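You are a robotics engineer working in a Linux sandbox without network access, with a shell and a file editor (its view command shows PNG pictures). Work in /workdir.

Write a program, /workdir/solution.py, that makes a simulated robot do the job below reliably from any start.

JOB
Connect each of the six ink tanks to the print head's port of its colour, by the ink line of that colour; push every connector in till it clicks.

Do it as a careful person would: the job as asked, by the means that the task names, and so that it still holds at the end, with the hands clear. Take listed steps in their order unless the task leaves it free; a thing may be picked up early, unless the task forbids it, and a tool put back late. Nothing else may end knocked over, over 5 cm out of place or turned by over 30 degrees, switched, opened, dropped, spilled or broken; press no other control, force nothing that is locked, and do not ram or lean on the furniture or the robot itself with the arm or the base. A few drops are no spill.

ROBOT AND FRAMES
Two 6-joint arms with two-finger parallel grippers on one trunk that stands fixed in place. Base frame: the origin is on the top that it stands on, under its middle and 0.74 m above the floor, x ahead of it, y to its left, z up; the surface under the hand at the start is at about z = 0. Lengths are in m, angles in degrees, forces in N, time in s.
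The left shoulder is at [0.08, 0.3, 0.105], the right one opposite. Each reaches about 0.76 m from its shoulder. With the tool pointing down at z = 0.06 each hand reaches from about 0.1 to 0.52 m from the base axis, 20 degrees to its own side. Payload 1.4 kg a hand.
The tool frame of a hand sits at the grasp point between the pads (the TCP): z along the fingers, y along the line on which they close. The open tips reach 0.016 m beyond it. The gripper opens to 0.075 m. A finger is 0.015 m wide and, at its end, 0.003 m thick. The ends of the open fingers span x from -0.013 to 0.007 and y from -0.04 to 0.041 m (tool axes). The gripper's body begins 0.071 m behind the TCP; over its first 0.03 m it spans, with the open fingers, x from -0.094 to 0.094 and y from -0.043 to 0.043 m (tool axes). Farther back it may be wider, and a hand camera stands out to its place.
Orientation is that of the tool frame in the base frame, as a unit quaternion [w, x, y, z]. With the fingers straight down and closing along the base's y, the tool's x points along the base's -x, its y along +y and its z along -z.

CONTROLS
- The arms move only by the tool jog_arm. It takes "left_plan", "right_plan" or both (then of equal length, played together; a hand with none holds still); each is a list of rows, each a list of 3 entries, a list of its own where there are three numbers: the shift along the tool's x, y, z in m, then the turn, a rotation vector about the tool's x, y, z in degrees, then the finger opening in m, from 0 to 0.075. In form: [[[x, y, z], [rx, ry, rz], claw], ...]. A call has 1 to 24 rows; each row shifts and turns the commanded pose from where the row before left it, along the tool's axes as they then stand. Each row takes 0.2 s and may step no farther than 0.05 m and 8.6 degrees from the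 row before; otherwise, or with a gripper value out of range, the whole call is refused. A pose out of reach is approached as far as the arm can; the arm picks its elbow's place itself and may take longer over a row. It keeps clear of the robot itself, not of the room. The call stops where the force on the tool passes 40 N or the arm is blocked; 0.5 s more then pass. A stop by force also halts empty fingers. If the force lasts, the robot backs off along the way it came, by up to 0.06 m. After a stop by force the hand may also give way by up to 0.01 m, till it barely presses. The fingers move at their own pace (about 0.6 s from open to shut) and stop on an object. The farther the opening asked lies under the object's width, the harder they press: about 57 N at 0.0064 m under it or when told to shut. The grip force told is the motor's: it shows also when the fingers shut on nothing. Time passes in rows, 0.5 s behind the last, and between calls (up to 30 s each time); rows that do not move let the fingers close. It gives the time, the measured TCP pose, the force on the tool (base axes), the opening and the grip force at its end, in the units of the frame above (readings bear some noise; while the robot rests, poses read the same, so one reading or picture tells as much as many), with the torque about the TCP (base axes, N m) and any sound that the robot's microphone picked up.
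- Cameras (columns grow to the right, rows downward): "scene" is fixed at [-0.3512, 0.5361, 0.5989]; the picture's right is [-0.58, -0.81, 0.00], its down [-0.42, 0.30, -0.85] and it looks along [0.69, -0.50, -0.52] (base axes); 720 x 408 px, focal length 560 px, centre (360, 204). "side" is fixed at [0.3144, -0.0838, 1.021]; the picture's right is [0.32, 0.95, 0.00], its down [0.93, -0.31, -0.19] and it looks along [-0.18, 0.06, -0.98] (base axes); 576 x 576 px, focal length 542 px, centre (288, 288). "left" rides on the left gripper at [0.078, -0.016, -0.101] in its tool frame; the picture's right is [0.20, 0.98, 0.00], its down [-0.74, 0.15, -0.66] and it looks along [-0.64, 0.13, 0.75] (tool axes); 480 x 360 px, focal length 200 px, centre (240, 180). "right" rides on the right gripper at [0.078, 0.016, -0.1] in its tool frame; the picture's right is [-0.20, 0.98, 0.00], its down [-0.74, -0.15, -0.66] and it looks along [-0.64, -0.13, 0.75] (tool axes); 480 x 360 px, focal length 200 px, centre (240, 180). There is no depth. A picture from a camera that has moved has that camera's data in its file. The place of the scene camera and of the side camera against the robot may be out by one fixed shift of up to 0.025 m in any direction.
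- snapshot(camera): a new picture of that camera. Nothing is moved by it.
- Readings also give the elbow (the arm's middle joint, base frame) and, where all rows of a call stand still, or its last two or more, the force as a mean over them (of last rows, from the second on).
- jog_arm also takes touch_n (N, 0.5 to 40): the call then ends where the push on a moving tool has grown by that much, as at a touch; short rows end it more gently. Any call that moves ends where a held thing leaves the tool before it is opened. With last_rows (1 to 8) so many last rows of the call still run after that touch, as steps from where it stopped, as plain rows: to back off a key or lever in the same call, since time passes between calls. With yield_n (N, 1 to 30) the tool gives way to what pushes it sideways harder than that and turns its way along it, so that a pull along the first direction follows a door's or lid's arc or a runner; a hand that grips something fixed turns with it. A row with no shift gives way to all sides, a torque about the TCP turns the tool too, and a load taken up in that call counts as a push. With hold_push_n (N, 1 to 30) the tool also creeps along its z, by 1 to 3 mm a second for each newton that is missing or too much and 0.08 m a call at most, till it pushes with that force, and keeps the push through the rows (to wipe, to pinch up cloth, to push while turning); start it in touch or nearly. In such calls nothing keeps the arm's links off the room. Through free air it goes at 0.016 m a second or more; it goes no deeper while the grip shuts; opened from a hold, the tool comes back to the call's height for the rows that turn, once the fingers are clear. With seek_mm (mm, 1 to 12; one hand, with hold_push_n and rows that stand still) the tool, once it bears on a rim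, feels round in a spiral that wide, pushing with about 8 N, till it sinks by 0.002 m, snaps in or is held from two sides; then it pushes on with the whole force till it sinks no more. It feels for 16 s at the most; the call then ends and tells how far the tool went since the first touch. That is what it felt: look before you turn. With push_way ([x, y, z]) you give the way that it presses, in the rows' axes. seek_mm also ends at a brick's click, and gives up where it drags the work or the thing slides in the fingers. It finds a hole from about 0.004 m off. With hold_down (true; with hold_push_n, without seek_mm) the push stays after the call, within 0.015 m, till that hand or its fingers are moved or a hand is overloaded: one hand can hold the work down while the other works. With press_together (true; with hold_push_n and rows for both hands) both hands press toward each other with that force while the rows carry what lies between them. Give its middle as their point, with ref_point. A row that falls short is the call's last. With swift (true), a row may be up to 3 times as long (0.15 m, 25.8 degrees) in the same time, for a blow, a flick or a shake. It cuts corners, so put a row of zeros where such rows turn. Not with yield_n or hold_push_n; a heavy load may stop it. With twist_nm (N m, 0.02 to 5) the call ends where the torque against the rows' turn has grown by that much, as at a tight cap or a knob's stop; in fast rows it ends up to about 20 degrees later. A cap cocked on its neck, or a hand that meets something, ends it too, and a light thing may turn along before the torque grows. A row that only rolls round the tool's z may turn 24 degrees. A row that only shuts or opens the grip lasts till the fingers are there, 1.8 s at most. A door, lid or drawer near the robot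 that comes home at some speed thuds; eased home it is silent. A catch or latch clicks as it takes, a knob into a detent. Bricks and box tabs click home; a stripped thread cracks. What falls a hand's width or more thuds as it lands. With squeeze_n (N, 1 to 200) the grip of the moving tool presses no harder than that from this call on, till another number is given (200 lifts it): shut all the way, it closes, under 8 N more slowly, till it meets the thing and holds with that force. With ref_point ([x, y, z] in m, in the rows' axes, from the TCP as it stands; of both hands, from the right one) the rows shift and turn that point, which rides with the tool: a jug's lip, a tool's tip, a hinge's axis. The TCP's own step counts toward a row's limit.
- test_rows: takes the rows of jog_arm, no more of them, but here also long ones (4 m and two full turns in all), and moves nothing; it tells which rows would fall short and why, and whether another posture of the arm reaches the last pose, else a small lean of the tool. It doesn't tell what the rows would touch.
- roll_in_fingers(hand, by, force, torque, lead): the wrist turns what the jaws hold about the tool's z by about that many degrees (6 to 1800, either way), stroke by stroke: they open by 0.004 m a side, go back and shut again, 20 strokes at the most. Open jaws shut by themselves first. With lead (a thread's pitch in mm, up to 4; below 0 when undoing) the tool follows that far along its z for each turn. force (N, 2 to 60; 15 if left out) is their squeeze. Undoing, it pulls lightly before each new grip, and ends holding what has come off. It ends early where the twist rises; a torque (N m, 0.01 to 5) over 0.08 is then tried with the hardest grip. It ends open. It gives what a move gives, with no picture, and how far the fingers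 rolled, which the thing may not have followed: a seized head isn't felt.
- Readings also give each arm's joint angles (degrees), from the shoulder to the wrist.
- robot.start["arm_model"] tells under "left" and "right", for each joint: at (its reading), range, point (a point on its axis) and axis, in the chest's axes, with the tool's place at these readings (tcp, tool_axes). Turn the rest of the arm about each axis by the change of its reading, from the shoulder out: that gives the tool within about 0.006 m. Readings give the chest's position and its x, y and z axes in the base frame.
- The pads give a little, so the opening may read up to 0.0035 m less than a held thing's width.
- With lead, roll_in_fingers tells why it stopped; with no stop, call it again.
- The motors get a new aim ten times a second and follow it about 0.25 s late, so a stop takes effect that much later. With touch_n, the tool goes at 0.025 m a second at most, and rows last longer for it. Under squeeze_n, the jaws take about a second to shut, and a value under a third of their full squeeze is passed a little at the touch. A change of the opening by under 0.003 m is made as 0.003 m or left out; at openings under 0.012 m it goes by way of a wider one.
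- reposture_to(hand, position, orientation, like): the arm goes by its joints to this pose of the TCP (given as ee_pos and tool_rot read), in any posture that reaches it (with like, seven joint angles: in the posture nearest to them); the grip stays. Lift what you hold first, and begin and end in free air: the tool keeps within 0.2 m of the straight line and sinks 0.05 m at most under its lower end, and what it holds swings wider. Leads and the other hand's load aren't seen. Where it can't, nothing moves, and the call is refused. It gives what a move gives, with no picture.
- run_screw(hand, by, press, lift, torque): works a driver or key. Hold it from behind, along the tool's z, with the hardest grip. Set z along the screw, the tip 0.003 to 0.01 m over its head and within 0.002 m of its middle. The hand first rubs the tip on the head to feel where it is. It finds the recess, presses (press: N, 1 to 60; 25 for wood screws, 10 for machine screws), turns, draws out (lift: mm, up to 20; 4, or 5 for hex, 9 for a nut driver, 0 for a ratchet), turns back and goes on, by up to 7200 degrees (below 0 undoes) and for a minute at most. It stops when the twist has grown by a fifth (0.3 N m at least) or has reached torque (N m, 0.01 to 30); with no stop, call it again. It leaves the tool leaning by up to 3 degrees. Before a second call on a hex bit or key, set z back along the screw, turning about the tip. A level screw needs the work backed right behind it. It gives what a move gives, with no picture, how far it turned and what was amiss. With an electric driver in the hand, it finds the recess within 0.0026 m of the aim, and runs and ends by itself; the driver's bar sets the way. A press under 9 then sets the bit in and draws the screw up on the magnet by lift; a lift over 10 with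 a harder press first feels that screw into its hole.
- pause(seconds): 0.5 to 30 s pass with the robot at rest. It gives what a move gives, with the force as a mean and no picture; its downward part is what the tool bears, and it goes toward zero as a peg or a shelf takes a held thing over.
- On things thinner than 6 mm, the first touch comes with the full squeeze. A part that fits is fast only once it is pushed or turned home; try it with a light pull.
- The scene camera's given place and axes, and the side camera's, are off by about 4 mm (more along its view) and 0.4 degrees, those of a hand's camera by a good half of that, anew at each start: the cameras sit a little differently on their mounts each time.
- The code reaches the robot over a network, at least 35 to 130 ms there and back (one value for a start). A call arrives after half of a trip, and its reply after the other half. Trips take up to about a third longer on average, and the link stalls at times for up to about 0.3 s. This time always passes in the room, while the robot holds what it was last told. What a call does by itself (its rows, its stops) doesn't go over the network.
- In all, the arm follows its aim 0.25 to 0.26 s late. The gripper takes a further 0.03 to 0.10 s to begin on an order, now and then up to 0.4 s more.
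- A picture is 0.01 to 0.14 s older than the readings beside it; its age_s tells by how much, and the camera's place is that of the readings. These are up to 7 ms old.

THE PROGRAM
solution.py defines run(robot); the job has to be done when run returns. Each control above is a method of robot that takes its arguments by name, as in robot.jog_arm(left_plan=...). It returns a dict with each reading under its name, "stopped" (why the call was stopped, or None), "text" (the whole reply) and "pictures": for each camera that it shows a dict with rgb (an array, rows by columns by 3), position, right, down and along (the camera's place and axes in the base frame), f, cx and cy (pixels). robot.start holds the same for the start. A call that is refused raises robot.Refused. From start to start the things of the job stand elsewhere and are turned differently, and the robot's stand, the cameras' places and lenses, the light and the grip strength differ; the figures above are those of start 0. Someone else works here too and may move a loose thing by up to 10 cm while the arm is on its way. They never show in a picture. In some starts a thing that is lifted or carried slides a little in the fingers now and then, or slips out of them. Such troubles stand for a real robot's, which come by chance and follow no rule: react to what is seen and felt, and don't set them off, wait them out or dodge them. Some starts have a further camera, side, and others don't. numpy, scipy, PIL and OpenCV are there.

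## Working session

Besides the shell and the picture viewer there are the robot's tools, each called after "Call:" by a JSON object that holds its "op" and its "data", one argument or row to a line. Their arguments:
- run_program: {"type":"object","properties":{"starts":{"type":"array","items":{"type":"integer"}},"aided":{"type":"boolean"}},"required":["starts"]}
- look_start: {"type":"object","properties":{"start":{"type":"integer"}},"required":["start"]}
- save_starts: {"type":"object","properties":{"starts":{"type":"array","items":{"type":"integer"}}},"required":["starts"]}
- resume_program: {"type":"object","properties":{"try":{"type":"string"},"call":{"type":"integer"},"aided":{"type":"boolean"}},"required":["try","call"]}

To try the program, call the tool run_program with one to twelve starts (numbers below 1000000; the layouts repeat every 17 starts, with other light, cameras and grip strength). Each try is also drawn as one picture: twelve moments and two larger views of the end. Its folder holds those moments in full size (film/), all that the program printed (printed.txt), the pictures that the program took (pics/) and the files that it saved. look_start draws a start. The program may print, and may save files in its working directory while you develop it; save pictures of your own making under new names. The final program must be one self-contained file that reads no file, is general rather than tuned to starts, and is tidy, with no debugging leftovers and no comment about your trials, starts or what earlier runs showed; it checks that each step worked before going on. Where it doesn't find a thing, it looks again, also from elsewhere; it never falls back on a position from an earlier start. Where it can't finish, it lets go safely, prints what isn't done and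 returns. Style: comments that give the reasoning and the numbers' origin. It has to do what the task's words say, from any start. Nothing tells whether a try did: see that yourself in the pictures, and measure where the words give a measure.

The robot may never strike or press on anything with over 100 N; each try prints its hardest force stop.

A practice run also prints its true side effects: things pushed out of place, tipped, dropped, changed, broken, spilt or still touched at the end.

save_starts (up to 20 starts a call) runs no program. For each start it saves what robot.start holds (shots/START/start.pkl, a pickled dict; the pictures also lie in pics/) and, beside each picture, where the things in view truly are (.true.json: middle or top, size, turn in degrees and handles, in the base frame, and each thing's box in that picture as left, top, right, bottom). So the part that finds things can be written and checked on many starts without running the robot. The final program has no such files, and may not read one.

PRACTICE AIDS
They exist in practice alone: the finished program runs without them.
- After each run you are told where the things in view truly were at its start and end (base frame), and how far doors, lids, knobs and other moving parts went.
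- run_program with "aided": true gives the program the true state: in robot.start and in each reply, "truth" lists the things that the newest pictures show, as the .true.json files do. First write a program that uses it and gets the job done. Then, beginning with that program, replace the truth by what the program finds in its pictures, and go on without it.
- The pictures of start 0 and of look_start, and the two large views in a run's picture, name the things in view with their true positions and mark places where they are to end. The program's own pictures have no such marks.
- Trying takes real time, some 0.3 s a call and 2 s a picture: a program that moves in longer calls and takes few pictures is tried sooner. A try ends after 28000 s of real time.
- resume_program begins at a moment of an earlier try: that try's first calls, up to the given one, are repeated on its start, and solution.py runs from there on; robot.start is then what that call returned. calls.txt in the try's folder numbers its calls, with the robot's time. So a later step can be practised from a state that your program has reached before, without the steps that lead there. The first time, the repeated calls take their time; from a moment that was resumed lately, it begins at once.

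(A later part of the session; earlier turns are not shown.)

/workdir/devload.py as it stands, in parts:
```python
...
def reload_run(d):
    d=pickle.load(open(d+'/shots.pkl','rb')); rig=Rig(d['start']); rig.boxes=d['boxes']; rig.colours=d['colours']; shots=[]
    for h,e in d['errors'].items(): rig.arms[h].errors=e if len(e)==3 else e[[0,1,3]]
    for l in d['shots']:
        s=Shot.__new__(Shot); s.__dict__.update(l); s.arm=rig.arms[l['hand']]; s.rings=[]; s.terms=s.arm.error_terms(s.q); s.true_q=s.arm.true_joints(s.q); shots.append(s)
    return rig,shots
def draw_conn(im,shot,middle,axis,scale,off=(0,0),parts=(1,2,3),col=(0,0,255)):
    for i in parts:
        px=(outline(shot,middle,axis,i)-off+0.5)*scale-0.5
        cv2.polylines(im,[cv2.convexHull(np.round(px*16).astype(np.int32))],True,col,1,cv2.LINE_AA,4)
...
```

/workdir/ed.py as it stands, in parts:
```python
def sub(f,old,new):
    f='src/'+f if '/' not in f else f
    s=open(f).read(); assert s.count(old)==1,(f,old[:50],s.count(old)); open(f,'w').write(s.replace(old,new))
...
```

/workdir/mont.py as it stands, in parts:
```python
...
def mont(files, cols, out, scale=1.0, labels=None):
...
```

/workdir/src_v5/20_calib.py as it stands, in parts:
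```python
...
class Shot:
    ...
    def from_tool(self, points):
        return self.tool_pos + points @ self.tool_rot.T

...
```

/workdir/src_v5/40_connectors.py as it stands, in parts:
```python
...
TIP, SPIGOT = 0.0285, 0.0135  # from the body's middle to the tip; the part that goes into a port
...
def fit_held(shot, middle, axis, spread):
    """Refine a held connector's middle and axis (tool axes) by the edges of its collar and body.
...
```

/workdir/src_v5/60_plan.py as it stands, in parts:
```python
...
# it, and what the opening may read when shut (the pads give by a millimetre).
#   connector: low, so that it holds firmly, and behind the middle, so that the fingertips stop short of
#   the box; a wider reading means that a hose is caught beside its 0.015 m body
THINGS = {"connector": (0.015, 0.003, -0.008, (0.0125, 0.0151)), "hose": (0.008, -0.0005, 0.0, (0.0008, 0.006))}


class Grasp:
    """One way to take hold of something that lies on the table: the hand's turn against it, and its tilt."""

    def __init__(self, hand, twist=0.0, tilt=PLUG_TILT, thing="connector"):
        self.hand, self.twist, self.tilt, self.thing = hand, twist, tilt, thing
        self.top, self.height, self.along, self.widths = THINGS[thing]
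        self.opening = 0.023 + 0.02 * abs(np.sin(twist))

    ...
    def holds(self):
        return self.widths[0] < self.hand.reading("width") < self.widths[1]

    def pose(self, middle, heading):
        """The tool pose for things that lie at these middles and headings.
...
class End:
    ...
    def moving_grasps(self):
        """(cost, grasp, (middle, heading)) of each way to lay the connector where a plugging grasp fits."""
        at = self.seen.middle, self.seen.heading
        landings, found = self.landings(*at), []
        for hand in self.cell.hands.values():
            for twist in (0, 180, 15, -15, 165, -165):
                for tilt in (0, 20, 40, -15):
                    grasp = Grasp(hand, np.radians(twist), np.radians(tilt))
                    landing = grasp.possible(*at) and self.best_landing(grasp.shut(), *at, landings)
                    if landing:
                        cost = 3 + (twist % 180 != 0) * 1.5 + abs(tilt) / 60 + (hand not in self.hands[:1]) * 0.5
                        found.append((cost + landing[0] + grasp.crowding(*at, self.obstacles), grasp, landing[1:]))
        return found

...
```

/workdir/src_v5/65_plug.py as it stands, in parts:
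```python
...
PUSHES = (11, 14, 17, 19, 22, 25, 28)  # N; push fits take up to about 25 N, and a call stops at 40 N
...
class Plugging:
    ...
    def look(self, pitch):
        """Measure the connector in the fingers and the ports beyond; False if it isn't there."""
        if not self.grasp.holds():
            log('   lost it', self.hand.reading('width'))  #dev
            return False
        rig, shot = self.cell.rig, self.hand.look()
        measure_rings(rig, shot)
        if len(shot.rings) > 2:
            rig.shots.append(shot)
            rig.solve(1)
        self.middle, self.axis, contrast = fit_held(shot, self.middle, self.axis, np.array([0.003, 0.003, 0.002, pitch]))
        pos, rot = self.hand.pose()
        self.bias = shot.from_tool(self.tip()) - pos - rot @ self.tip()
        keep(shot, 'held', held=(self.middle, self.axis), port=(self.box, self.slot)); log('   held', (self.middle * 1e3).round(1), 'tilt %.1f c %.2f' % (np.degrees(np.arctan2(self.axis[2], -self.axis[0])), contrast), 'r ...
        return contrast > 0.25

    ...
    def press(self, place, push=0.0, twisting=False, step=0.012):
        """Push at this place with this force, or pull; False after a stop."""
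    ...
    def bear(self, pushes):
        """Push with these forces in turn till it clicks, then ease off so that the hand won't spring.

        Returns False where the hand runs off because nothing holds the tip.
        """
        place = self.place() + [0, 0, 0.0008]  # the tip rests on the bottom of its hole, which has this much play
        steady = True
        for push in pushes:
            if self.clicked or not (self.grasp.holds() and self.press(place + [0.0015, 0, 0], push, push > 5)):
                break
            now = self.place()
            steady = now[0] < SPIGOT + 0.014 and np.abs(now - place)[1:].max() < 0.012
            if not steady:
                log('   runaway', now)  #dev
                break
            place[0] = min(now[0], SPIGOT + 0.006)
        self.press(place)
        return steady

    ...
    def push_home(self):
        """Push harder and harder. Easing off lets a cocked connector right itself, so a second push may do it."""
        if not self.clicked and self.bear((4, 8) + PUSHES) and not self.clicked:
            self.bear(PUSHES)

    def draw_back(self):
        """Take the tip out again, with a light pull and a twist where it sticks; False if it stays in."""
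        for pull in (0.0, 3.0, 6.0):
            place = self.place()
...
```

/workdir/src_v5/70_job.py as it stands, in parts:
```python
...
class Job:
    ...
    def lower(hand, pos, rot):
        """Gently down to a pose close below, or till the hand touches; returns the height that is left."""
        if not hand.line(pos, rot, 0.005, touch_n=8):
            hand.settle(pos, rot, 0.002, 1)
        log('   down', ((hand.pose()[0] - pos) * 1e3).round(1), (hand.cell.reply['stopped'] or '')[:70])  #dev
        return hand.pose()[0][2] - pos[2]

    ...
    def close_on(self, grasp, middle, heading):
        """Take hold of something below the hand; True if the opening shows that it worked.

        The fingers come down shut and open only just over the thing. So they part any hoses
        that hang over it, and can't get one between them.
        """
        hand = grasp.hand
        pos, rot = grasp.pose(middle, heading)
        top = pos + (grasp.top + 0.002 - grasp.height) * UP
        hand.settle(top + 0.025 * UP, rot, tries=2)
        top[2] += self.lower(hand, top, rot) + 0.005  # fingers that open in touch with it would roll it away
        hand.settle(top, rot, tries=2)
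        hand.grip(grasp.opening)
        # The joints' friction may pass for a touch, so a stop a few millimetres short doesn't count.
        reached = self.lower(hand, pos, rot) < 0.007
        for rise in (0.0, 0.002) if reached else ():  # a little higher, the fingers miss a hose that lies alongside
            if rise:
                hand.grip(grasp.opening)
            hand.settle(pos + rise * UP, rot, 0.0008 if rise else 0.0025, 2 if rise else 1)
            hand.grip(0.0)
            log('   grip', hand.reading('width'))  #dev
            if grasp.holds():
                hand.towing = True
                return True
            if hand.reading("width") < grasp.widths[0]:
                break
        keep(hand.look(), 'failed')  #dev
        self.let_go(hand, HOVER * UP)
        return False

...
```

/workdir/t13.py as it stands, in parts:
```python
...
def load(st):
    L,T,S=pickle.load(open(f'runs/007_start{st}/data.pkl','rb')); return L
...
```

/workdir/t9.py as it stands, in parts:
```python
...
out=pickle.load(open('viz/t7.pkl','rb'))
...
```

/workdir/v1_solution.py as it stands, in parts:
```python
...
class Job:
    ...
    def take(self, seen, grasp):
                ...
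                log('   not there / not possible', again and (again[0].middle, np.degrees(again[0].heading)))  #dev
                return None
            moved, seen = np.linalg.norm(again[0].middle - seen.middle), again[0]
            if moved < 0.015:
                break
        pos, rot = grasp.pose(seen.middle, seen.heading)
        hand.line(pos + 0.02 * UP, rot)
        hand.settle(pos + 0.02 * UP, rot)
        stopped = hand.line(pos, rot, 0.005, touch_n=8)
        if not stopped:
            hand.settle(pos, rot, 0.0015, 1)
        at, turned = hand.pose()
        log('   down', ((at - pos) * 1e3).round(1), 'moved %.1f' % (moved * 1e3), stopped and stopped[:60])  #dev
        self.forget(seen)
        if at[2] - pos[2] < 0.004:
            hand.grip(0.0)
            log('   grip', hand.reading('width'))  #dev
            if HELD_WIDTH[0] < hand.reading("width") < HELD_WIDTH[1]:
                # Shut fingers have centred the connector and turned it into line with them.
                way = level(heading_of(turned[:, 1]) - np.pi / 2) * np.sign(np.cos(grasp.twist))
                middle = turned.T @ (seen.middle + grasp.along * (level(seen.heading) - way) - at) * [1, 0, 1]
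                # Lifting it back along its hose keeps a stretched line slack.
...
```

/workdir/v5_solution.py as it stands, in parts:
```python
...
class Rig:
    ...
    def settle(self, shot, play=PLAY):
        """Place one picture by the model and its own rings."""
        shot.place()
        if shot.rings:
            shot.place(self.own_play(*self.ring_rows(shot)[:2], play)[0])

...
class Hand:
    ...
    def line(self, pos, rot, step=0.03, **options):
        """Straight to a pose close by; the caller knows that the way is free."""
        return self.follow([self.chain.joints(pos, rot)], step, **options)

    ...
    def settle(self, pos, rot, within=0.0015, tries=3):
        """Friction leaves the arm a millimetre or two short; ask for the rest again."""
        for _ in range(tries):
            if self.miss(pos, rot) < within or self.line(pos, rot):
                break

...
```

View /workdir/viz/a.png

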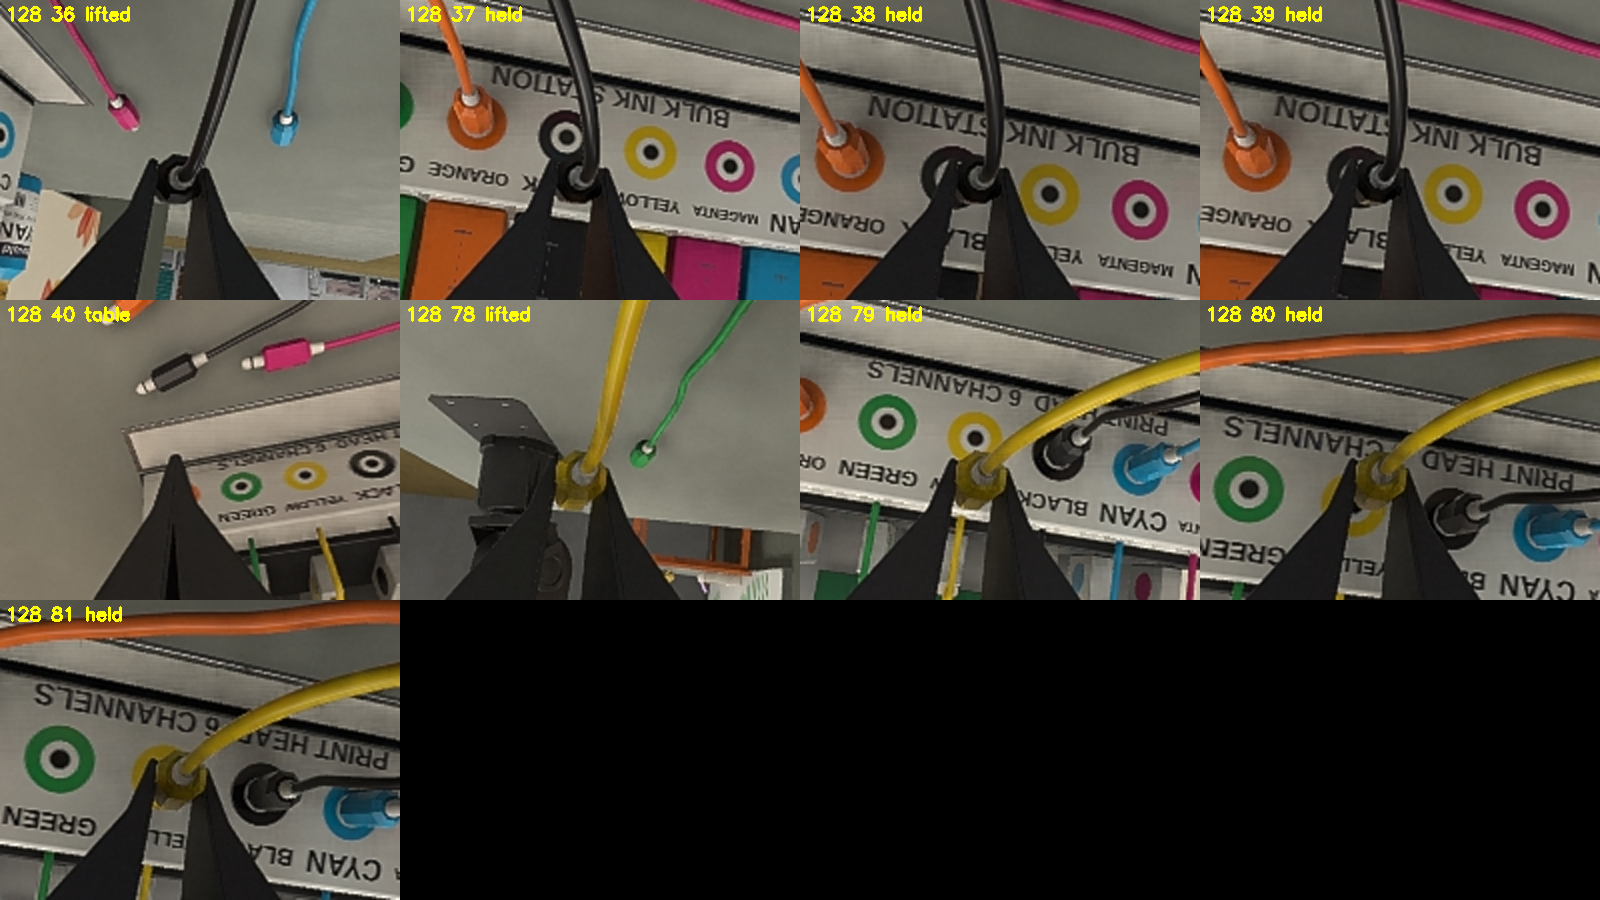

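```bash
cd /workdir && cat > t33.py <<'E'
import re,glob,pickle,numpy as np
rows=[]
for d in sorted(glob.glob('runs/01[678]_*')):
    P=pickle.load(open(d+'/shots.pkl','rb')); boxes=P['boxes']; cols=P['colours']
    txt=open(d+'/dev.txt').read()
    for part in txt.split(' choose ')[1:]:
        m=re.match(r"(\w+) (\d) plug .*\('(\w)'",part)
        if not m or 'entered' not in part: continue
        c,b,h=m[1],int(m[2]),m[3]
        y=boxes[b][1]+(2.5-cols[b].index(c))*0.046
        across=(0.3-y) if h=='l' else (y+0.3)
        ent=[np.array(x.split(),float) for x in re.findall(r"entered \[(.*?)\]",part)]
        held=[np.array(x.split(),float) for x in re.findall(r"held \[(.*?)\]",part)]
        pushes=re.findall(r"press \[.*?\] ([\d.]+) ->.*?(snap)?$",part,re.M)
        n=next((i for i,p in enumerate(pushes) if p[1]),99)
        rows.append((across,n,float(pushes[n][0]) if n<99 else 99,*ent[0],*held[1],d[5:8]+d[-3:],c[0]+str(b)+h,part.count('STOP')))
A=np.array([r[:9] for r in rows])
for lo in np.arange(-0.2,0.5,0.05):
    m=(A[:,0]>=lo)&(A[:,0]<lo+0.05)
    if m.any(): print('%.2f n=%d push %.1f hard %d  entered mean %s sd %s'%(lo,m.sum(),np.median(A[m,2]),(A[m,1]>7).sum(),A[m,3:6].mean(0).round(1),A[m,3:6].std(0).round(1)))
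for r in rows:
    if r[1]>6: print(np.round(r[:9],2),r[9:])
print('held mean',A[:,6:].mean(0),'sd',A[:,6:].std(0))
for r in sorted(rows,key=lambda r:-r[8])[:8]: print(np.round(r[:9],2),r[9:])
E
python3 t33.py
```

```text
-0.20 n=1 push 11.0 hard 0  entered mean [ 5.8  0.3 -1.3] sd [0. 0. 0.]
-0.15 n=1 push 14.0 hard 0  entered mean [ 5.2  1.7 -1.6] sd [0. 0. 0.]
-0.10 n=8 push 12.5 hard 0  entered mean [ 6.4  0.4 -0.8] sd [1.  0.7 0.7]
-0.05 n=16 push 12.5 hard 1  entered mean [ 6.4  0.  -0.7] sd [0.8 0.7 0.7]
-0.00 n=33 push 14.0 hard 4  entered mean [ 6.2  0.  -0.9] sd [0.9 0.7 0.8]
0.05 n=42 push 14.0 hard 2  entered mean [ 6.3 -0.  -0.9] sd [0.8 0.7 0.8]
0.10 n=48 push 11.0 hard 3  entered mean [ 6.4 -0.  -1. ] sd [1.  0.6 0.9]
0.15 n=27 push 11.0 hard 0  entered mean [ 6.   0.1 -0.9] sd [0.8 0.9 0.8]
0.20 n=15 push 11.0 hard 1  entered mean [ 6.4 -0.  -0.8] sd [1.1 0.7 0.7]
0.25 n=21 push 14.0 hard 1  entered mean [ 5.9 -0.1 -0.6] sd [0.9 0.8 0.8]
0.30 n=21 push 14.0 hard 0  entered mean [ 5.8  0.1 -0.3] sd [0.9 0.6 0.7]
0.35 n=27 push 11.0 hard 3  entered mean [ 6.6  0.  -0.4] sd [1.2 0.7 1.1]
0.40 n=28 push 11.0 hard 4  entered mean [6.9 0.2 0.1] sd [2.2 0.7 1.6]
0.45 n=2 push 12.5 hard 0  entered mean [ 7.9 -0.2  1.4] sd [1.5 0.7 1. ]
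[ 1.0e-02  1.0e+01  1.9e+01  5.9e+00  2.0e-01 -2.3e+00 -2.0e+00 -4.0e-01
  1.7e+01] ('016102', 'o1r', 0)
[ 0.03 23.   14.    4.9  -0.1  -1.8   1.1   0.3  16.2 ] ('016107', 'o1r', 2)
[ 0.38  8.   14.    6.2  -0.6  -2.1  -1.3  -0.   16.3 ] ('016109', 'b1l', 0)
[ 0.   8.  14.   5.6 -1.7 -2.3 -1.7 -0.2 18.3] ('016109', 'm0l', 0)
[ 0.29  8.   14.    6.2  -1.5   0.3  -3.5  -0.1  14.6 ] ('016109', 'm1l', 0)
[ 0.46  7.   11.    9.4   0.5   2.5  -0.1   0.2  17.7 ] ('016109', 'o0r', 0)
[ 0.13  9.   17.    6.1   0.8  -3.1  -3.3   0.3  17.5 ] ('016109', 'g1r', 0)
[ 0.44  8.   14.    9.3   0.3   0.1  -1.8   0.7  12.4 ] ('016110', 'b0r', 0)
[ 0.39 99.   99.    6.    0.9  -1.3   4.6   7.4  22.6 ] ('016110', 'o0r', 0)
[ 0.43  9.   17.    6.6   0.8   0.2  -2.4   0.5  17.1 ] ('016112', 'm0r', 0)
[-0.03  8.   14.    7.5  -0.2  -1.7  -0.3  -0.6  16.  ] ('016113', 'm0l', 0)
[ 0.39 35.   25.    9.   -0.2   4.4  -1.3   0.9  15.7 ] ('016113', 'y1l', 3)
[ 0.36  7.   11.    7.2  -1.9  -0.5  -2.8  -0.5  15.1 ] ('016115', 'm1l', 0)
[ 0.06  9.   17.    7.   -0.7  -1.    0.1   0.2  16.8 ] ('016118', 'o1r', 0)
[ 0.44  7.   11.    8.6   0.5  -0.1  -3.2   0.3  14.2 ] ('016118', 'o0r', 0)
[ 0.11  7.   11.    8.8   0.6  -0.4  -0.3   0.5  15.7 ] ('016118', 'g1r', 0)
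[ 0.1  9.  17.   5.5 -0.1 -3.2 -1.8  0.5 16.1] ('017122', 'y0l', 0)
[ 0.1  7.  11.   8.5  0.5 -1.6 -2.3 -0.3 18.6] ('017124', 'y0l', 0)
[ 0.07  8.   14.    7.4   1.8   0.2  -2.7   0.9  16.4 ] ('017125', 'y1r', 0)
[-0.02  7.   11.    8.3   0.4   0.6  -1.3   0.9  15.5 ] ('017125', 'o1r', 0)
[ 0.1 31.  11.   6.   0.  -0.9  1.7 -3.3 22.6] ('017128', 'b0l', 1)
[ 0.21  9.   17.    5.6   0.2  -1.4   0.4   0.4  16.2 ] ('017128', 'b1r', 0)
[ 0.43 99.   99.    8.3   1.4   7.1  -2.2  -0.   15.2 ] ('017128', 'y1l', 3)
[ 1.00e-02  8.00e+00  1.40e+01  7.90e+00  5.00e-01  9.00e-01 -2.90e+00
  7.00e-01  1.62e+01] ('017129', 'y1r', 0)
[ 0.43  8.   14.    9.3   0.1  -1.2  -1.5   0.4  17.4 ] ('017133', 'm0r', 0)
[ 0.43  7.   11.    9.2  -0.6   0.3  -1.1   0.4  16.  ] ('017134', 'm0r', 0)
held mean [-1.55965517  0.09482759 15.83241379] sd [1.30277948 0.63257068 1.38834472]
[ 0.39 99.   99.    6.    0.9  -1.3   4.6   7.4  22.6 ] ('016110', 'o0r', 0)
[ 0.1 31.  11.   6.   0.  -0.9  1.7 -3.3 22.6] ('017128', 'b0l', 1)
[ 0.11  4.   14.    7.8   0.2  -1.2  -1.9   0.7  19.  ] ('017127', 'y1r', 0)
[ 0.24  2.    8.    8.5  -0.1   0.1  -1.1  -0.2  18.9 ] ('017120', 'g0l', 0)
[ 0.12  3.   11.    5.9   0.6  -1.2  -1.3   0.1  18.9 ] ('017121', 'm0l', 0)
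[ 0.15  3.   11.    7.4   0.5  -0.1  -1.3  -0.1  18.8 ] ('017124', 'b0l', 0)
[ 0.1  7.  11.   8.5  0.5 -1.6 -2.3 -0.3 18.6] ('017124', 'y0l', 0)
[ 0.   8.  14.   5.6 -1.7 -2.3 -1.7 -0.2 18.3] ('016109', 'm0l', 0)
```

```bash
cd /workdir && cat src/40_connectors.py | sed -n '/^def fit_held/,/^def /p'; cat > t34.py <<'E'
exec(open('devload.py').read())
from mont import *
ims=[];labs=[]
for a in sys.argv[1:]:
    r,idx=a.split(':'); rig,shots=reload_run('runs/'+r)
    for i in eval('['+idx+']'):
        s=shots[i]; 
        if not hasattr(s,'held'): continue
        m,ax=s.held; sc=6; off=np.array([205,130])
        im=cv2.resize(s.rgb[130:190,205:275,::-1],None,fx=sc,fy=sc,interpolation=cv2.INTER_CUBIC)
        im=(255*(im/255.)**0.6).astype(np.uint8)
        draw_conn(im,s,s.from_tool(m),s.from_tool(m+ax)-s.from_tool(m),sc,off)
        ims.append(im); labs.append(f'{r[-3:]} {i} {s.tag} {(m*1e3).round(1)}')
mont(ims,4,'viz/a.png',1,labs)
E
grep -n -B3 "held \[ *4.6" runs/016_start110/dev.txt | cut -c1-150; awk '/choose orange 0 plug/{n++} n==1' runs/016_start110/dev.txt | head -30 | grep -v lag | cut -c1-150
```

```text
def fit_held(shot, middle, axis, spread):
    """Refine a held connector's middle and axis (tool axes) by the edges of its collar and body.

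    The camera sees it nearly from behind, often in deep shade, so this goes by contrasts and
    not by levels. spread says how far it may be off: sideways, up, along (m) and in pitch (rad).
    Also returns the collar's contrast, which is near 0 where there is none.
    """
    zoom = 3
    corner = np.round(shot.project(shot.from_tool(middle))).astype(int) - 45
    patch = cv2.getRectSubPix(shot.rgb, (91, 91), tuple(corner + 45.0)).astype(np.float32)
    patch = np.maximum(cv2.resize(patch, None, fx=zoom, fy=zoom, interpolation=cv2.INTER_CUBIC), 0) + 12
    layers = np.dstack([np.sqrt(patch.min(2) / 100), np.ptp(patch, axis=2) / patch.max(2)]).astype(np.float32)
    side = np.array([0.0, 1.0, 0.0])
    up = np.cross(axis, side)

    def pose(values):
        return middle + values[:3] @ [side, up, axis], axis * np.cos(values[3]) + up * np.sin(values[3])

    def steps(values, part, count, shifts):
        at, way = pose(values)
        points, normals = rim_points(outline(shot, shot.from_tool(at), shot.tool_rot @ way, part), count)
        points = points + shifts[:, None] - corner + 0.5
        return sample(layers, (points + normals) * zoom - 0.5) - sample(layers, (points - normals) * zoom - 0.5)

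    def contrasts(values, shifts=np.zeros((1, 2))):
        collar = np.tanh(-steps(values, COLLAR, 24, shifts)[..., 0] / 0.35).clip(0)
        body = steps(values, BODY, 64, shifts)
        return collar.mean(1), np.tanh(np.maximum(body[..., 0], -body[..., 1]) / 0.35).clip(0).mean(1)

    def belief(values):
        return -0.012 * ((values / spread) ** 2).sum(-1)

    grid = np.mgrid[-14:15, -14:15].reshape(2, -1).T * 0.0005
    trials = np.c_[grid, np.zeros((len(grid), 2))]
    shifts = shot.project(shot.from_tool(middle - COLLAR_MIDDLE * axis + grid @ [side, up]))
    first = trials[np.argmax(sum(contrasts(np.zeros(4), shifts - shifts[len(grid) // 2])) + belief(trials))]
    # Each search step leaves the collar where it is in the picture, or moves it straight.
    toward = unit(middle - COLLAR_MIDDLE * axis - shot.arm.camera_in_tool()[0]) @ np.array([side, up, axis]).T
    moves = [[0.0006, 0, 0, 0], [0, 0.0006, 0, 0], [*0.003 * toward, 0], [0, COLLAR_MIDDLE * 0.04, 0, 0.04]]
    best, _ = climb(lambda values: sum(contrasts(values))[0] + belief(values), first, moves)
    return *pose(best), contrasts(best)[0][0]
112-   lag 17
113-   held [ 2.3  7.6 20.6] tilt 41.7 c 0.66 rings 10 bias [-0.5  0.4 -0.6] place [-38.9   6.9  28.9] w 0.0136
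114-   lag 2
115:   held [ 4.6  7.4 22.6] tilt 38.5 c 0.37 rings 8 bias [-0.9  1.   0.1] place [-15.5  -0.3   0.8] w 0.0136
 choose orange 0 plug rank -0.2 cost 1.0 [0.2905 0.1573] 87 ('r', array([ 0., 43.])) None tg 1.0 t 389 # 44
   sight True [0.2937 0.1614] 88 [0.78 0.72] moved 5.2
   down [-0.4 -0.1  1. ] 
   down [-0.4  0.8 -0.3] 
   grip 0.0141
   held [ 2.3  7.6 20.6] tilt 41.7 c 0.66 rings 10 bias [-0.5  0.4 -0.6] place [-38.9   6.9  28.9] w 0.0136
   held [ 4.6  7.4 22.6] tilt 38.5 c 0.37 rings 8 bias [-0.9  1.   0.1] place [-15.5  -0.3   0.8] w 0.0136
   lined [-6.5 -0.4  1.2]
   press [9.  0.  0.5] 0.0 -> [ 6.   0.9 -1.3] yt [-1.  39.9] F [-3.4, -3.6, -1.5] 
   entered [ 6.   0.9 -1.3]
   press [ 7.5  0.9 -0.4] 4.0 -> [ 6.3  0.5 -1.7] yt [-1.2 40.5] F [-7.3, -3.0, -2.3] 
   press [ 7.8  0.9 -0.4] 8.0 -> [ 7.  -0.1 -1.2] yt [-1.5 41.1] F [-6.6, 10.4, 1.6] 
   press [ 8.5  0.9 -0.4] 11.0 -> [ 7.5 -0.6 -1.6] yt [-1.6 41. ] F [-11.6, 8.9, 3.1] 
   press [ 9.   0.9 -0.4] 14.0 -> [ 8.3 -0.6 -0.2] yt [-1.8 41.3] F [-13.2, 10.1, 3.1] 
   press [ 9.8  0.9 -0.4] 17.0 -> [25.   2.8 12.4] yt [-3.1 45.6] F [-15.5, 8.9, 4.4] 
   runaway [0.025  0.0028 0.0124]
   press [ 8.3  0.9 -0.4] 0.0 -> [8.5 0.8 0.3] yt [-1.1 40.7] F [0.9, 1.2, 0.0] 
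   press [2.5 0.8 0.3] -0.0 -> [ 1.4 -0.3 -4.2] yt [-0.9 40.2] F [0.0, -0.9, -0.2] 
   press [-16.   0.   0.] 0.0 -> [-16.2  -1.2  -3.1] yt [-0.8 40.1] F [2.9, 5.0, -0.7] 
   held [ 4.2 10.8 24.9] tilt 39.6 c 0.44 rings 8 bias [ 0.1 -0.1 -0.3] place [-15.4   1.7   0.6] w 0.0139
   lined [-5.8 -0.2  1.2]
   press [9.  0.  0.5] 0.0 -> [ 9.   1.9 -0.4] yt [-1.3 40.8] F [-4.3, -5.2, -2.0] 
   entered [ 9.   1.9 -0.4]
   press [10.5  1.9 -0.1] 4.0 -> [23.5  6.4  7.4] yt [-2.7 43.7] F [-2.9, -3.6, -0.6] 
   press [21.   1.9 -0.1] 8.0 -> [26.8  5.5  4.6] yt [-1.6 42.7] F [-8.5, 7.3, 5.1] 
   press [21.   1.9 -0.1] 11.0 -> [27.7  4.6  4.5] yt [-1.9 43.3] F [-11.9, 7.6, 5.4] 
```

```bash
cd /workdir && python3 t34.py 017_start128:36,37,38,39,79,80 016_start110:45,46,47,48 017_start128:43,44
```

```text
(no output)
```

View /workdir/viz/a.png

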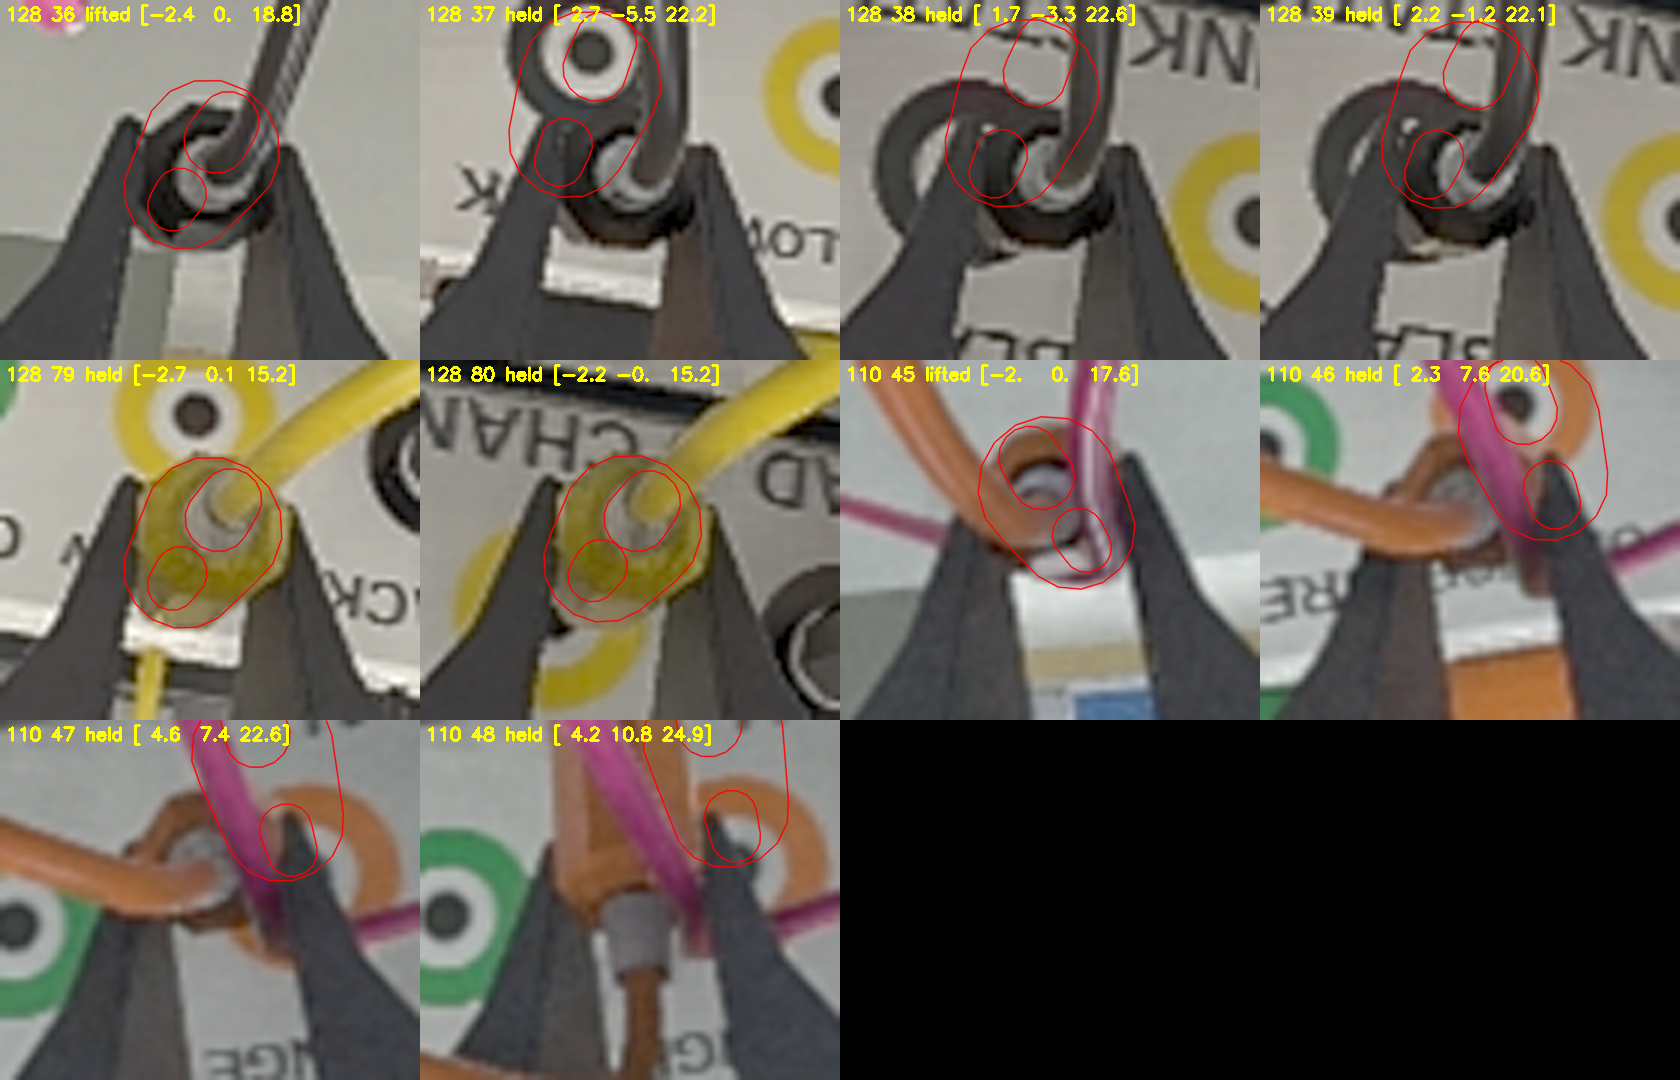

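```bash
cd /workdir && python3 - <<'E'
from ed import *
sub('src/40_connectors.py','''    not by levels. spread says how far it may be off: sideways, up, along (m) and in pitch (rad).
    Also returns the collar's contrast, which is near 0 where there is none.
    """
    zoom = 3
''','''    not by levels. The fingers keep it centred, which tells its collar from a port's white ring
    beyond. pitch says how far that may be off. Also returns the collar's contrast, which is
    near 0 where there is none.
    """
    middle, spread = middle * [1, 0, 1], np.array([0.001, 0.003, 0.002, pitch])  # sideways, up, along
    zoom = 3
''')
sub('src/40_connectors.py','def fit_held(shot, middle, axis, spread):','def fit_held(shot, middle, axis, pitch):')
sub('src/40_connectors.py','np.mgrid[-14:15, -14:15]','np.mgrid[-3:4, -14:15]')
sub('src/65_plug.py','fit_held(shot, self.middle, self.axis, np.array([0.003, 0.003, 0.002, pitch]))','fit_held(shot, self.middle, self.axis, pitch)')
E
cat > t35.py <<'E'
exec(open('devload.py').read())
from multiprocessing import Pool
def one(r):
    rig,shots=reload_run(r); out=[]; cur=None
    for i,s in enumerate(shots):
        if s.tag=='lifted': cur=s.held; k=0
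        if s.tag=='held':
            m,a,c=fit_held(s,*cur,0.05 if k==0 else 0.035); cur=(m,a)
            om,oa=s.held
            out.append((r[5:8]+r[-3:],i,k,(m*1e3).round(1),(om*1e3).round(1),((m+TIP*a-om-TIP*oa)*1e3).round(1),round(np.degrees(np.arctan2(a[2],-a[0])),1),round(c,2))); k+=1
    return out
if __name__=='__main__':
    R=sum(Pool(4).map(one,sorted(glob.glob('runs/01[67]_*'))),[])
    R2=[r for r in R if r[2]<2]
    d=np.array([r[5] for r in R2]); print(len(R2),d.mean(0),d.std(0)); print('y',np.std([r[3][1] for r in R2]),'c min',sorted(r[7] for r in R2)[:8])
    for r in sorted(R2,key=lambda r:-np.linalg.norm(r[5]))[:16]: print(*r)
    print('extreme')
    for r in sorted(R2,key=lambda r:-abs(r[3]@[0.68,0,0.73]-10.5))[:8]: print(*r)
E
nproc; timeout 550 python3 t35.py
```

```text
2
582 [-0.0792 -0.0156  0.0096] [0.5941 0.5262 0.4988]
y 0.3743506401311878 c min [np.float32(0.2), np.float32(0.28), np.float32(0.33), np.float32(0.33), np.float32(0.33), np.float32(0.33), np.float32(0.34), np.float32(0.34)]
016110 47 1 [-5.9 -0.4 16.5] [ 4.6  7.4 22.6] [-8.7 -7.8 -4.1] 44.0 0.52
016110 46 0 [-5.7 -0.4 15.6] [ 2.3  7.6 20.6] [-7.6 -8.  -4.5] 43.1 0.46
017128 37 0 [-4.6 -0.5 15.8] [ 2.7 -5.5 22.2] [-6.   5.1 -4.9] 44.8 0.56
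017128 38 1 [-2.  -0.4 13.8] [ 1.7 -3.3 22.6] [-0.8  2.8 -5.8] 47.6 0.62
016113 65 1 [-1.7  0.8 14.7] [-1.3  0.9 15.7] [-1.4 -0.1 -1.9] 43.9 0.48
017122 59 1 [ 0.1 -0.7 16.6] [-0.8 -0.9 17.8] [ 0.9  0.2 -1.2] 47.1 0.33
017122 67 1 [-2.7  0.5 17.2] [-1.8  0.5 16.1] [-1. -0.  1.] 42.8 0.6
017125 48 1 [-1.9 -1.2 14.8] [-1.4 -1.3 13.8] [-0.3  0.1  1.2] 45.6 0.52
017129 38 1 [-1.5  0.5 16.7] [-0.8  0.6 16.4] [-1.2 -0.1 -0.2] 42.9 0.67
016113 38 1 [-2.1  0.7 16.3] [-1.4  0.9 15.4] [-0.8 -0.2  0.8] 45.0 0.5
016117 55 1 [-1.9 -0.3 14.3] [-2.5 -0.5 15.2] [ 0.8  0.2 -0.8] 43.4 0.6
017133 77 1 [-3.1 -0.  15.8] [-2.4 -0.3 15. ] [-0.8  0.2  0.8] 45.4 0.53
017125 34 1 [-1.8 -1.  18.4] [-1.2 -1.3 17.5] [-0.6  0.2  0.9] 46.2 0.5
016107 70 1 [-2.4  0.9 15.9] [-1.7  1.  15.1] [-0.9 -0.1  0.6] 43.9 0.59
016118 61 1 [-3.2  0.2 14.7] [-3.2  0.3 14.2] [ 0.4 -0.1  1. ] 43.8 0.67
017125 69 1 [-1.9  0.8 16.5] [-1.3  0.9 15.5] [-0.7 -0.2  0.8] 44.5 0.65
extreme
016110 46 0 [-5.7 -0.4 15.6] [ 2.3  7.6 20.6] [-7.6 -8.  -4.5] 43.1 0.46
017131 49 1 [-4.4 -0.1 14.4] [-4.1 -0.1 14.2] [-0.3 -0.   0.3] 43.1 0.48
017129 50 0 [-4.5  0.1 14.5] [-4.3  0.2 14.2] [-0.4 -0.1  0.1] 42.6 0.58
017131 35 1 [-3.1  0.1 13.2] [-3.1  0.  13.3] [-0.2  0.  -0.2] 43.3 0.55
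017129 64 0 [-5.1  0.2 15.3] [-4.9  0.2 15. ] [-0.2 -0.1  0.3] 42.9 0.68
016115 59 0 [-3.9  0.1 14.2] [-3.9  0.1 14.2] [-0.1  0.  -0.1] 45.6 0.62
016117 51 1 [-3.2 -0.2 13.6] [-3.2 -0.1 13.6] [-0. -0. -0.] 43.5 0.59
016115 60 1 [-3.3  0.2 13.7] [-2.8  0.2 13.2] [-0.6 -0.1  0.5] 46.2 0.62
```

```bash
cd /workdir; for a in "124 green 1" "134 orange 1"; do set -- $a; awk "/choose $2 $3 plug/,/PLUGGED/" runs/017_start$1/dev.txt | grep -v lag | cut -c1-130; done
```

```text
 choose green 1 plug rank 1.9 cost 0.8 [ 0.2211 -0.3246] -87 ('r', array([ 8., 43.])) None tg 0.0 t 487 # 53
   sight True [ 0.2208 -0.3222] -87 [0.91 0.72] moved 2.4
   down [ 0.7  0.  -0.2] 
   down [ 0.6 -0.2  0.3] 
   grip 0.0143
   held [-0.4  0.1 16.6] tilt 43.2 c 0.69 rings 6 bias [ 0.1  0.9 -0.1] place [-39.9   1.   34.5] w 0.014
   held [ 0.2  0.4 15.2] tilt 42.9 c 0.72 rings 6 bias [-0.1 -0.3 -0.1] place [-16.5   1.1   1.8] w 0.014
   lined [-5.4  0.2  0.4]
   press [9.  0.  0.5] 0.0 -> [ 5.8 -1.6 -0.6] yt [ 0.9 42.3] F [-5.9, -0.3, -0.9] 
   entered [ 5.8 -1.6 -0.6]
   press [ 7.3 -1.6 -0.2] 4.0 -> [ 7.4 -2.  -0.7] yt [ 1.1 43.1] F [-1.5, 1.2, -3.3] 
   press [ 8.9 -1.6 -0.2] 8.0 -> [11.1 -2.2 -0.1] yt [ 1.1 44. ] F [-4.1, 2.6, -3.6] 
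   press [12.6 -1.6 -0.2] 11.0 -> [15.  -1.8  0.1] yt [ 1.1 44. ] F [-4.3, 1.5, -7.4] snap
   press [15.  -1.6 -0.2] 0.0 -> [14.3 -1.9 -1.1] yt [ 1.4 43.2] F [-2.5, 1.0, -0.3] 
 PLUGGED green 1 t 532.1
 choose orange 1 plug rank 1.2 cost 0.0 [ 0.2753 -0.2897] -37 ('r', array([ 0., 43.])) None tg 0.8 t 408 # 44
   sight True [ 0.2926 -0.2861] -74 [0.94 0.63] moved 17.7
   sight True [ 0.2906 -0.2874] -76 [0.92 0.63] moved 2.4
   down [ 0.2 -0.9 -0.1] 
   down [ 0.1 -0.3  1. ] 
   grip 0.0146
   held [-1.4 -0.2 17.5] tilt 43.8 c 0.67 rings 5 bias [ 0.2 -0.   0.7] place [-38.2  -1.3  36.5] w 0.0143
   held [-0.7 -0.1 16.6] tilt 44.1 c 0.68 rings 4 bias [ 0.7 -0.9  0.5] place [-15.5   0.6   2.3] w 0.0143
   lined [-7.6 -0.1  0.2]
   press [9.  0.  0.5] 0.0 -> [ 8.2 -0.2 -0.2] yt [-0.9 44. ] F [-5.8, -0.3, 0.3] 
   entered [ 8.2 -0.2 -0.2]
   press [ 9.7 -0.2 -0.1] 4.0 -> [ 9.9 -0.2 -0.3] yt [-0.7 44.9] F [-1.1, -0.8, 1.0] 
   press [11.4 -0.2 -0.1] 8.0 -> [14.1 -0.9  1.1] yt [-0.7 46.3] F [-9.4, 2.8, -7.9] snap
   press [14.1 -0.2 -0.1] 0.0 -> [13.6 -1.9  0.7] yt [-1.1 45.2] F [-2.9, 0.8, 0.1] 
 PLUGGED orange 1 t 462.6
```

```bash
cd /workdir && python3 - <<'E'
from ed import *
sub('src/65_plug.py','''        steady = True
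        for push in pushes:
            if self.clicked or not (self.grasp.holds() and self.press(place + [0.0015, 0, 0], push, push > 5)):
                break
''','''        steady, was_clicked = True, self.clicked
        for push in pushes:
            if self.clicked != was_clicked or not (self.grasp.holds() and self.press(place + [0.0015, 0, 0], push, push > 5)):
                break
''')
sub('src/65_plug.py','''            self.bear(PUSHES)

''','''            self.bear(PUSHES)
        if self.clicked:
            self.bear((8, 14))  # it clicks up to 0.002 m before its stop

''')
sub('src/60_plan.py','''#   connector: low, so that it holds firmly, and behind the middle, so that the fingertips stop short of
#   the box; a wider reading means that a hose is caught beside its 0.015 m body
THINGS = {"connector": (0.015, 0.003, -0.008, (0.0125, 0.0151)), "hose": (0.008, -0.0005, 0.0, (0.0008, 0.006))}
''','''# A connector is 0.015 m across its flats and 0.0162 m across its corners; a wider reading means
# that a hose is caught beside it. To plug it in, it is taken by its rear, so that the fingertips
# stop short of the box.
THINGS = {"rear": (0.015, 0.003, -0.008, (0.0125, 0.0157)), "middle": (0.015, 0.003, -0.002, (0.0125, 0.0157)),
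          "hose": (0.008, -0.0005, 0.0, (0.0008, 0.006))}
''')
sub('src/60_plan.py','thing="connector"','thing="rear"')
sub('src/60_plan.py','grasp = Grasp(hand, np.radians(twist), np.radians(tilt))','grasp = Grasp(hand, np.radians(twist), np.radians(tilt), "middle")')
sub('src/70_job.py','''        if not hand.line(pos, rot, 0.005, touch_n=8):
            hand.settle(pos, rot, 0.002, 1)
''','''        stopped = hand.line(pos, rot, 0.005, touch_n=8)
        if stopped and hand.pose()[0][2] - pos[2] > 0.01:  # in a stretched arm, friction that sets in may pass for a touch
            stopped = hand.line(pos, rot, 0.005, touch_n=8)
        if not stopped:
            hand.settle(pos, rot, 0.002, 1)
''')
sub('src/70_job.py','''        # The joints' friction may pass for a touch, so a stop a few millimetres short doesn't count.
        reached = self.lower(hand, pos, rot) < 0.007
''','''        reached = self.lower(hand, pos, rot) < 0.007  # the last millimetres are made up below
''')
E
sed -i 's/^    for r in sorted(R2,key=lambda r:-abs.*$/    for r in sorted(R2,key=lambda r:r[7])[:3]: print(*r)/' t35.py; ./mk.sh && python3 t13.py "[12]" x | tail -12 && timeout 400 python3 t35.py | tail -4
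```

```text
built
   down [ 0. -0. -0.] 
   down [ 0. -0. -0.] 
   grip 0.0
   lag 0
   seat 0 cyan 13.0 0.50
   seat 0 cyan 13.0 0.50
   seat 0 cyan 13.0 0.40
 check: out (0, 'cyan')
   press [11.  -0.   0.8] 4.0 -> [25.5 -2.8 13.5] yt [ 2.5 47.1] F [-0.2, 0.1, 0.5] 
   runaway [ 0.0255 -0.0028  0.0135]
   press [ 9.5 -0.   0.8] 0.0 -> [9.5 0.  0.8] yt [ 1.1 43. ] F [-0.2, 0.1, 0.5] 
 again cyan 0 0.004 False 0.0
extreme
016107 121 1 [-0.4 -0.9 15.7] [-0.8 -0.8 15.4] [ 0.7 -0.1  0.7] 45.1 0.2
016107 120 0 [-1.9 -0.8 15.8] [-2.  -0.9 15.7] [0.3 0.1 0.3] 43.9 0.28
017122 19 1 [-1.7  0.  17.5] [-1.4  0.1 17.3] [-0.3 -0.1  0.3] 46.6 0.33
```

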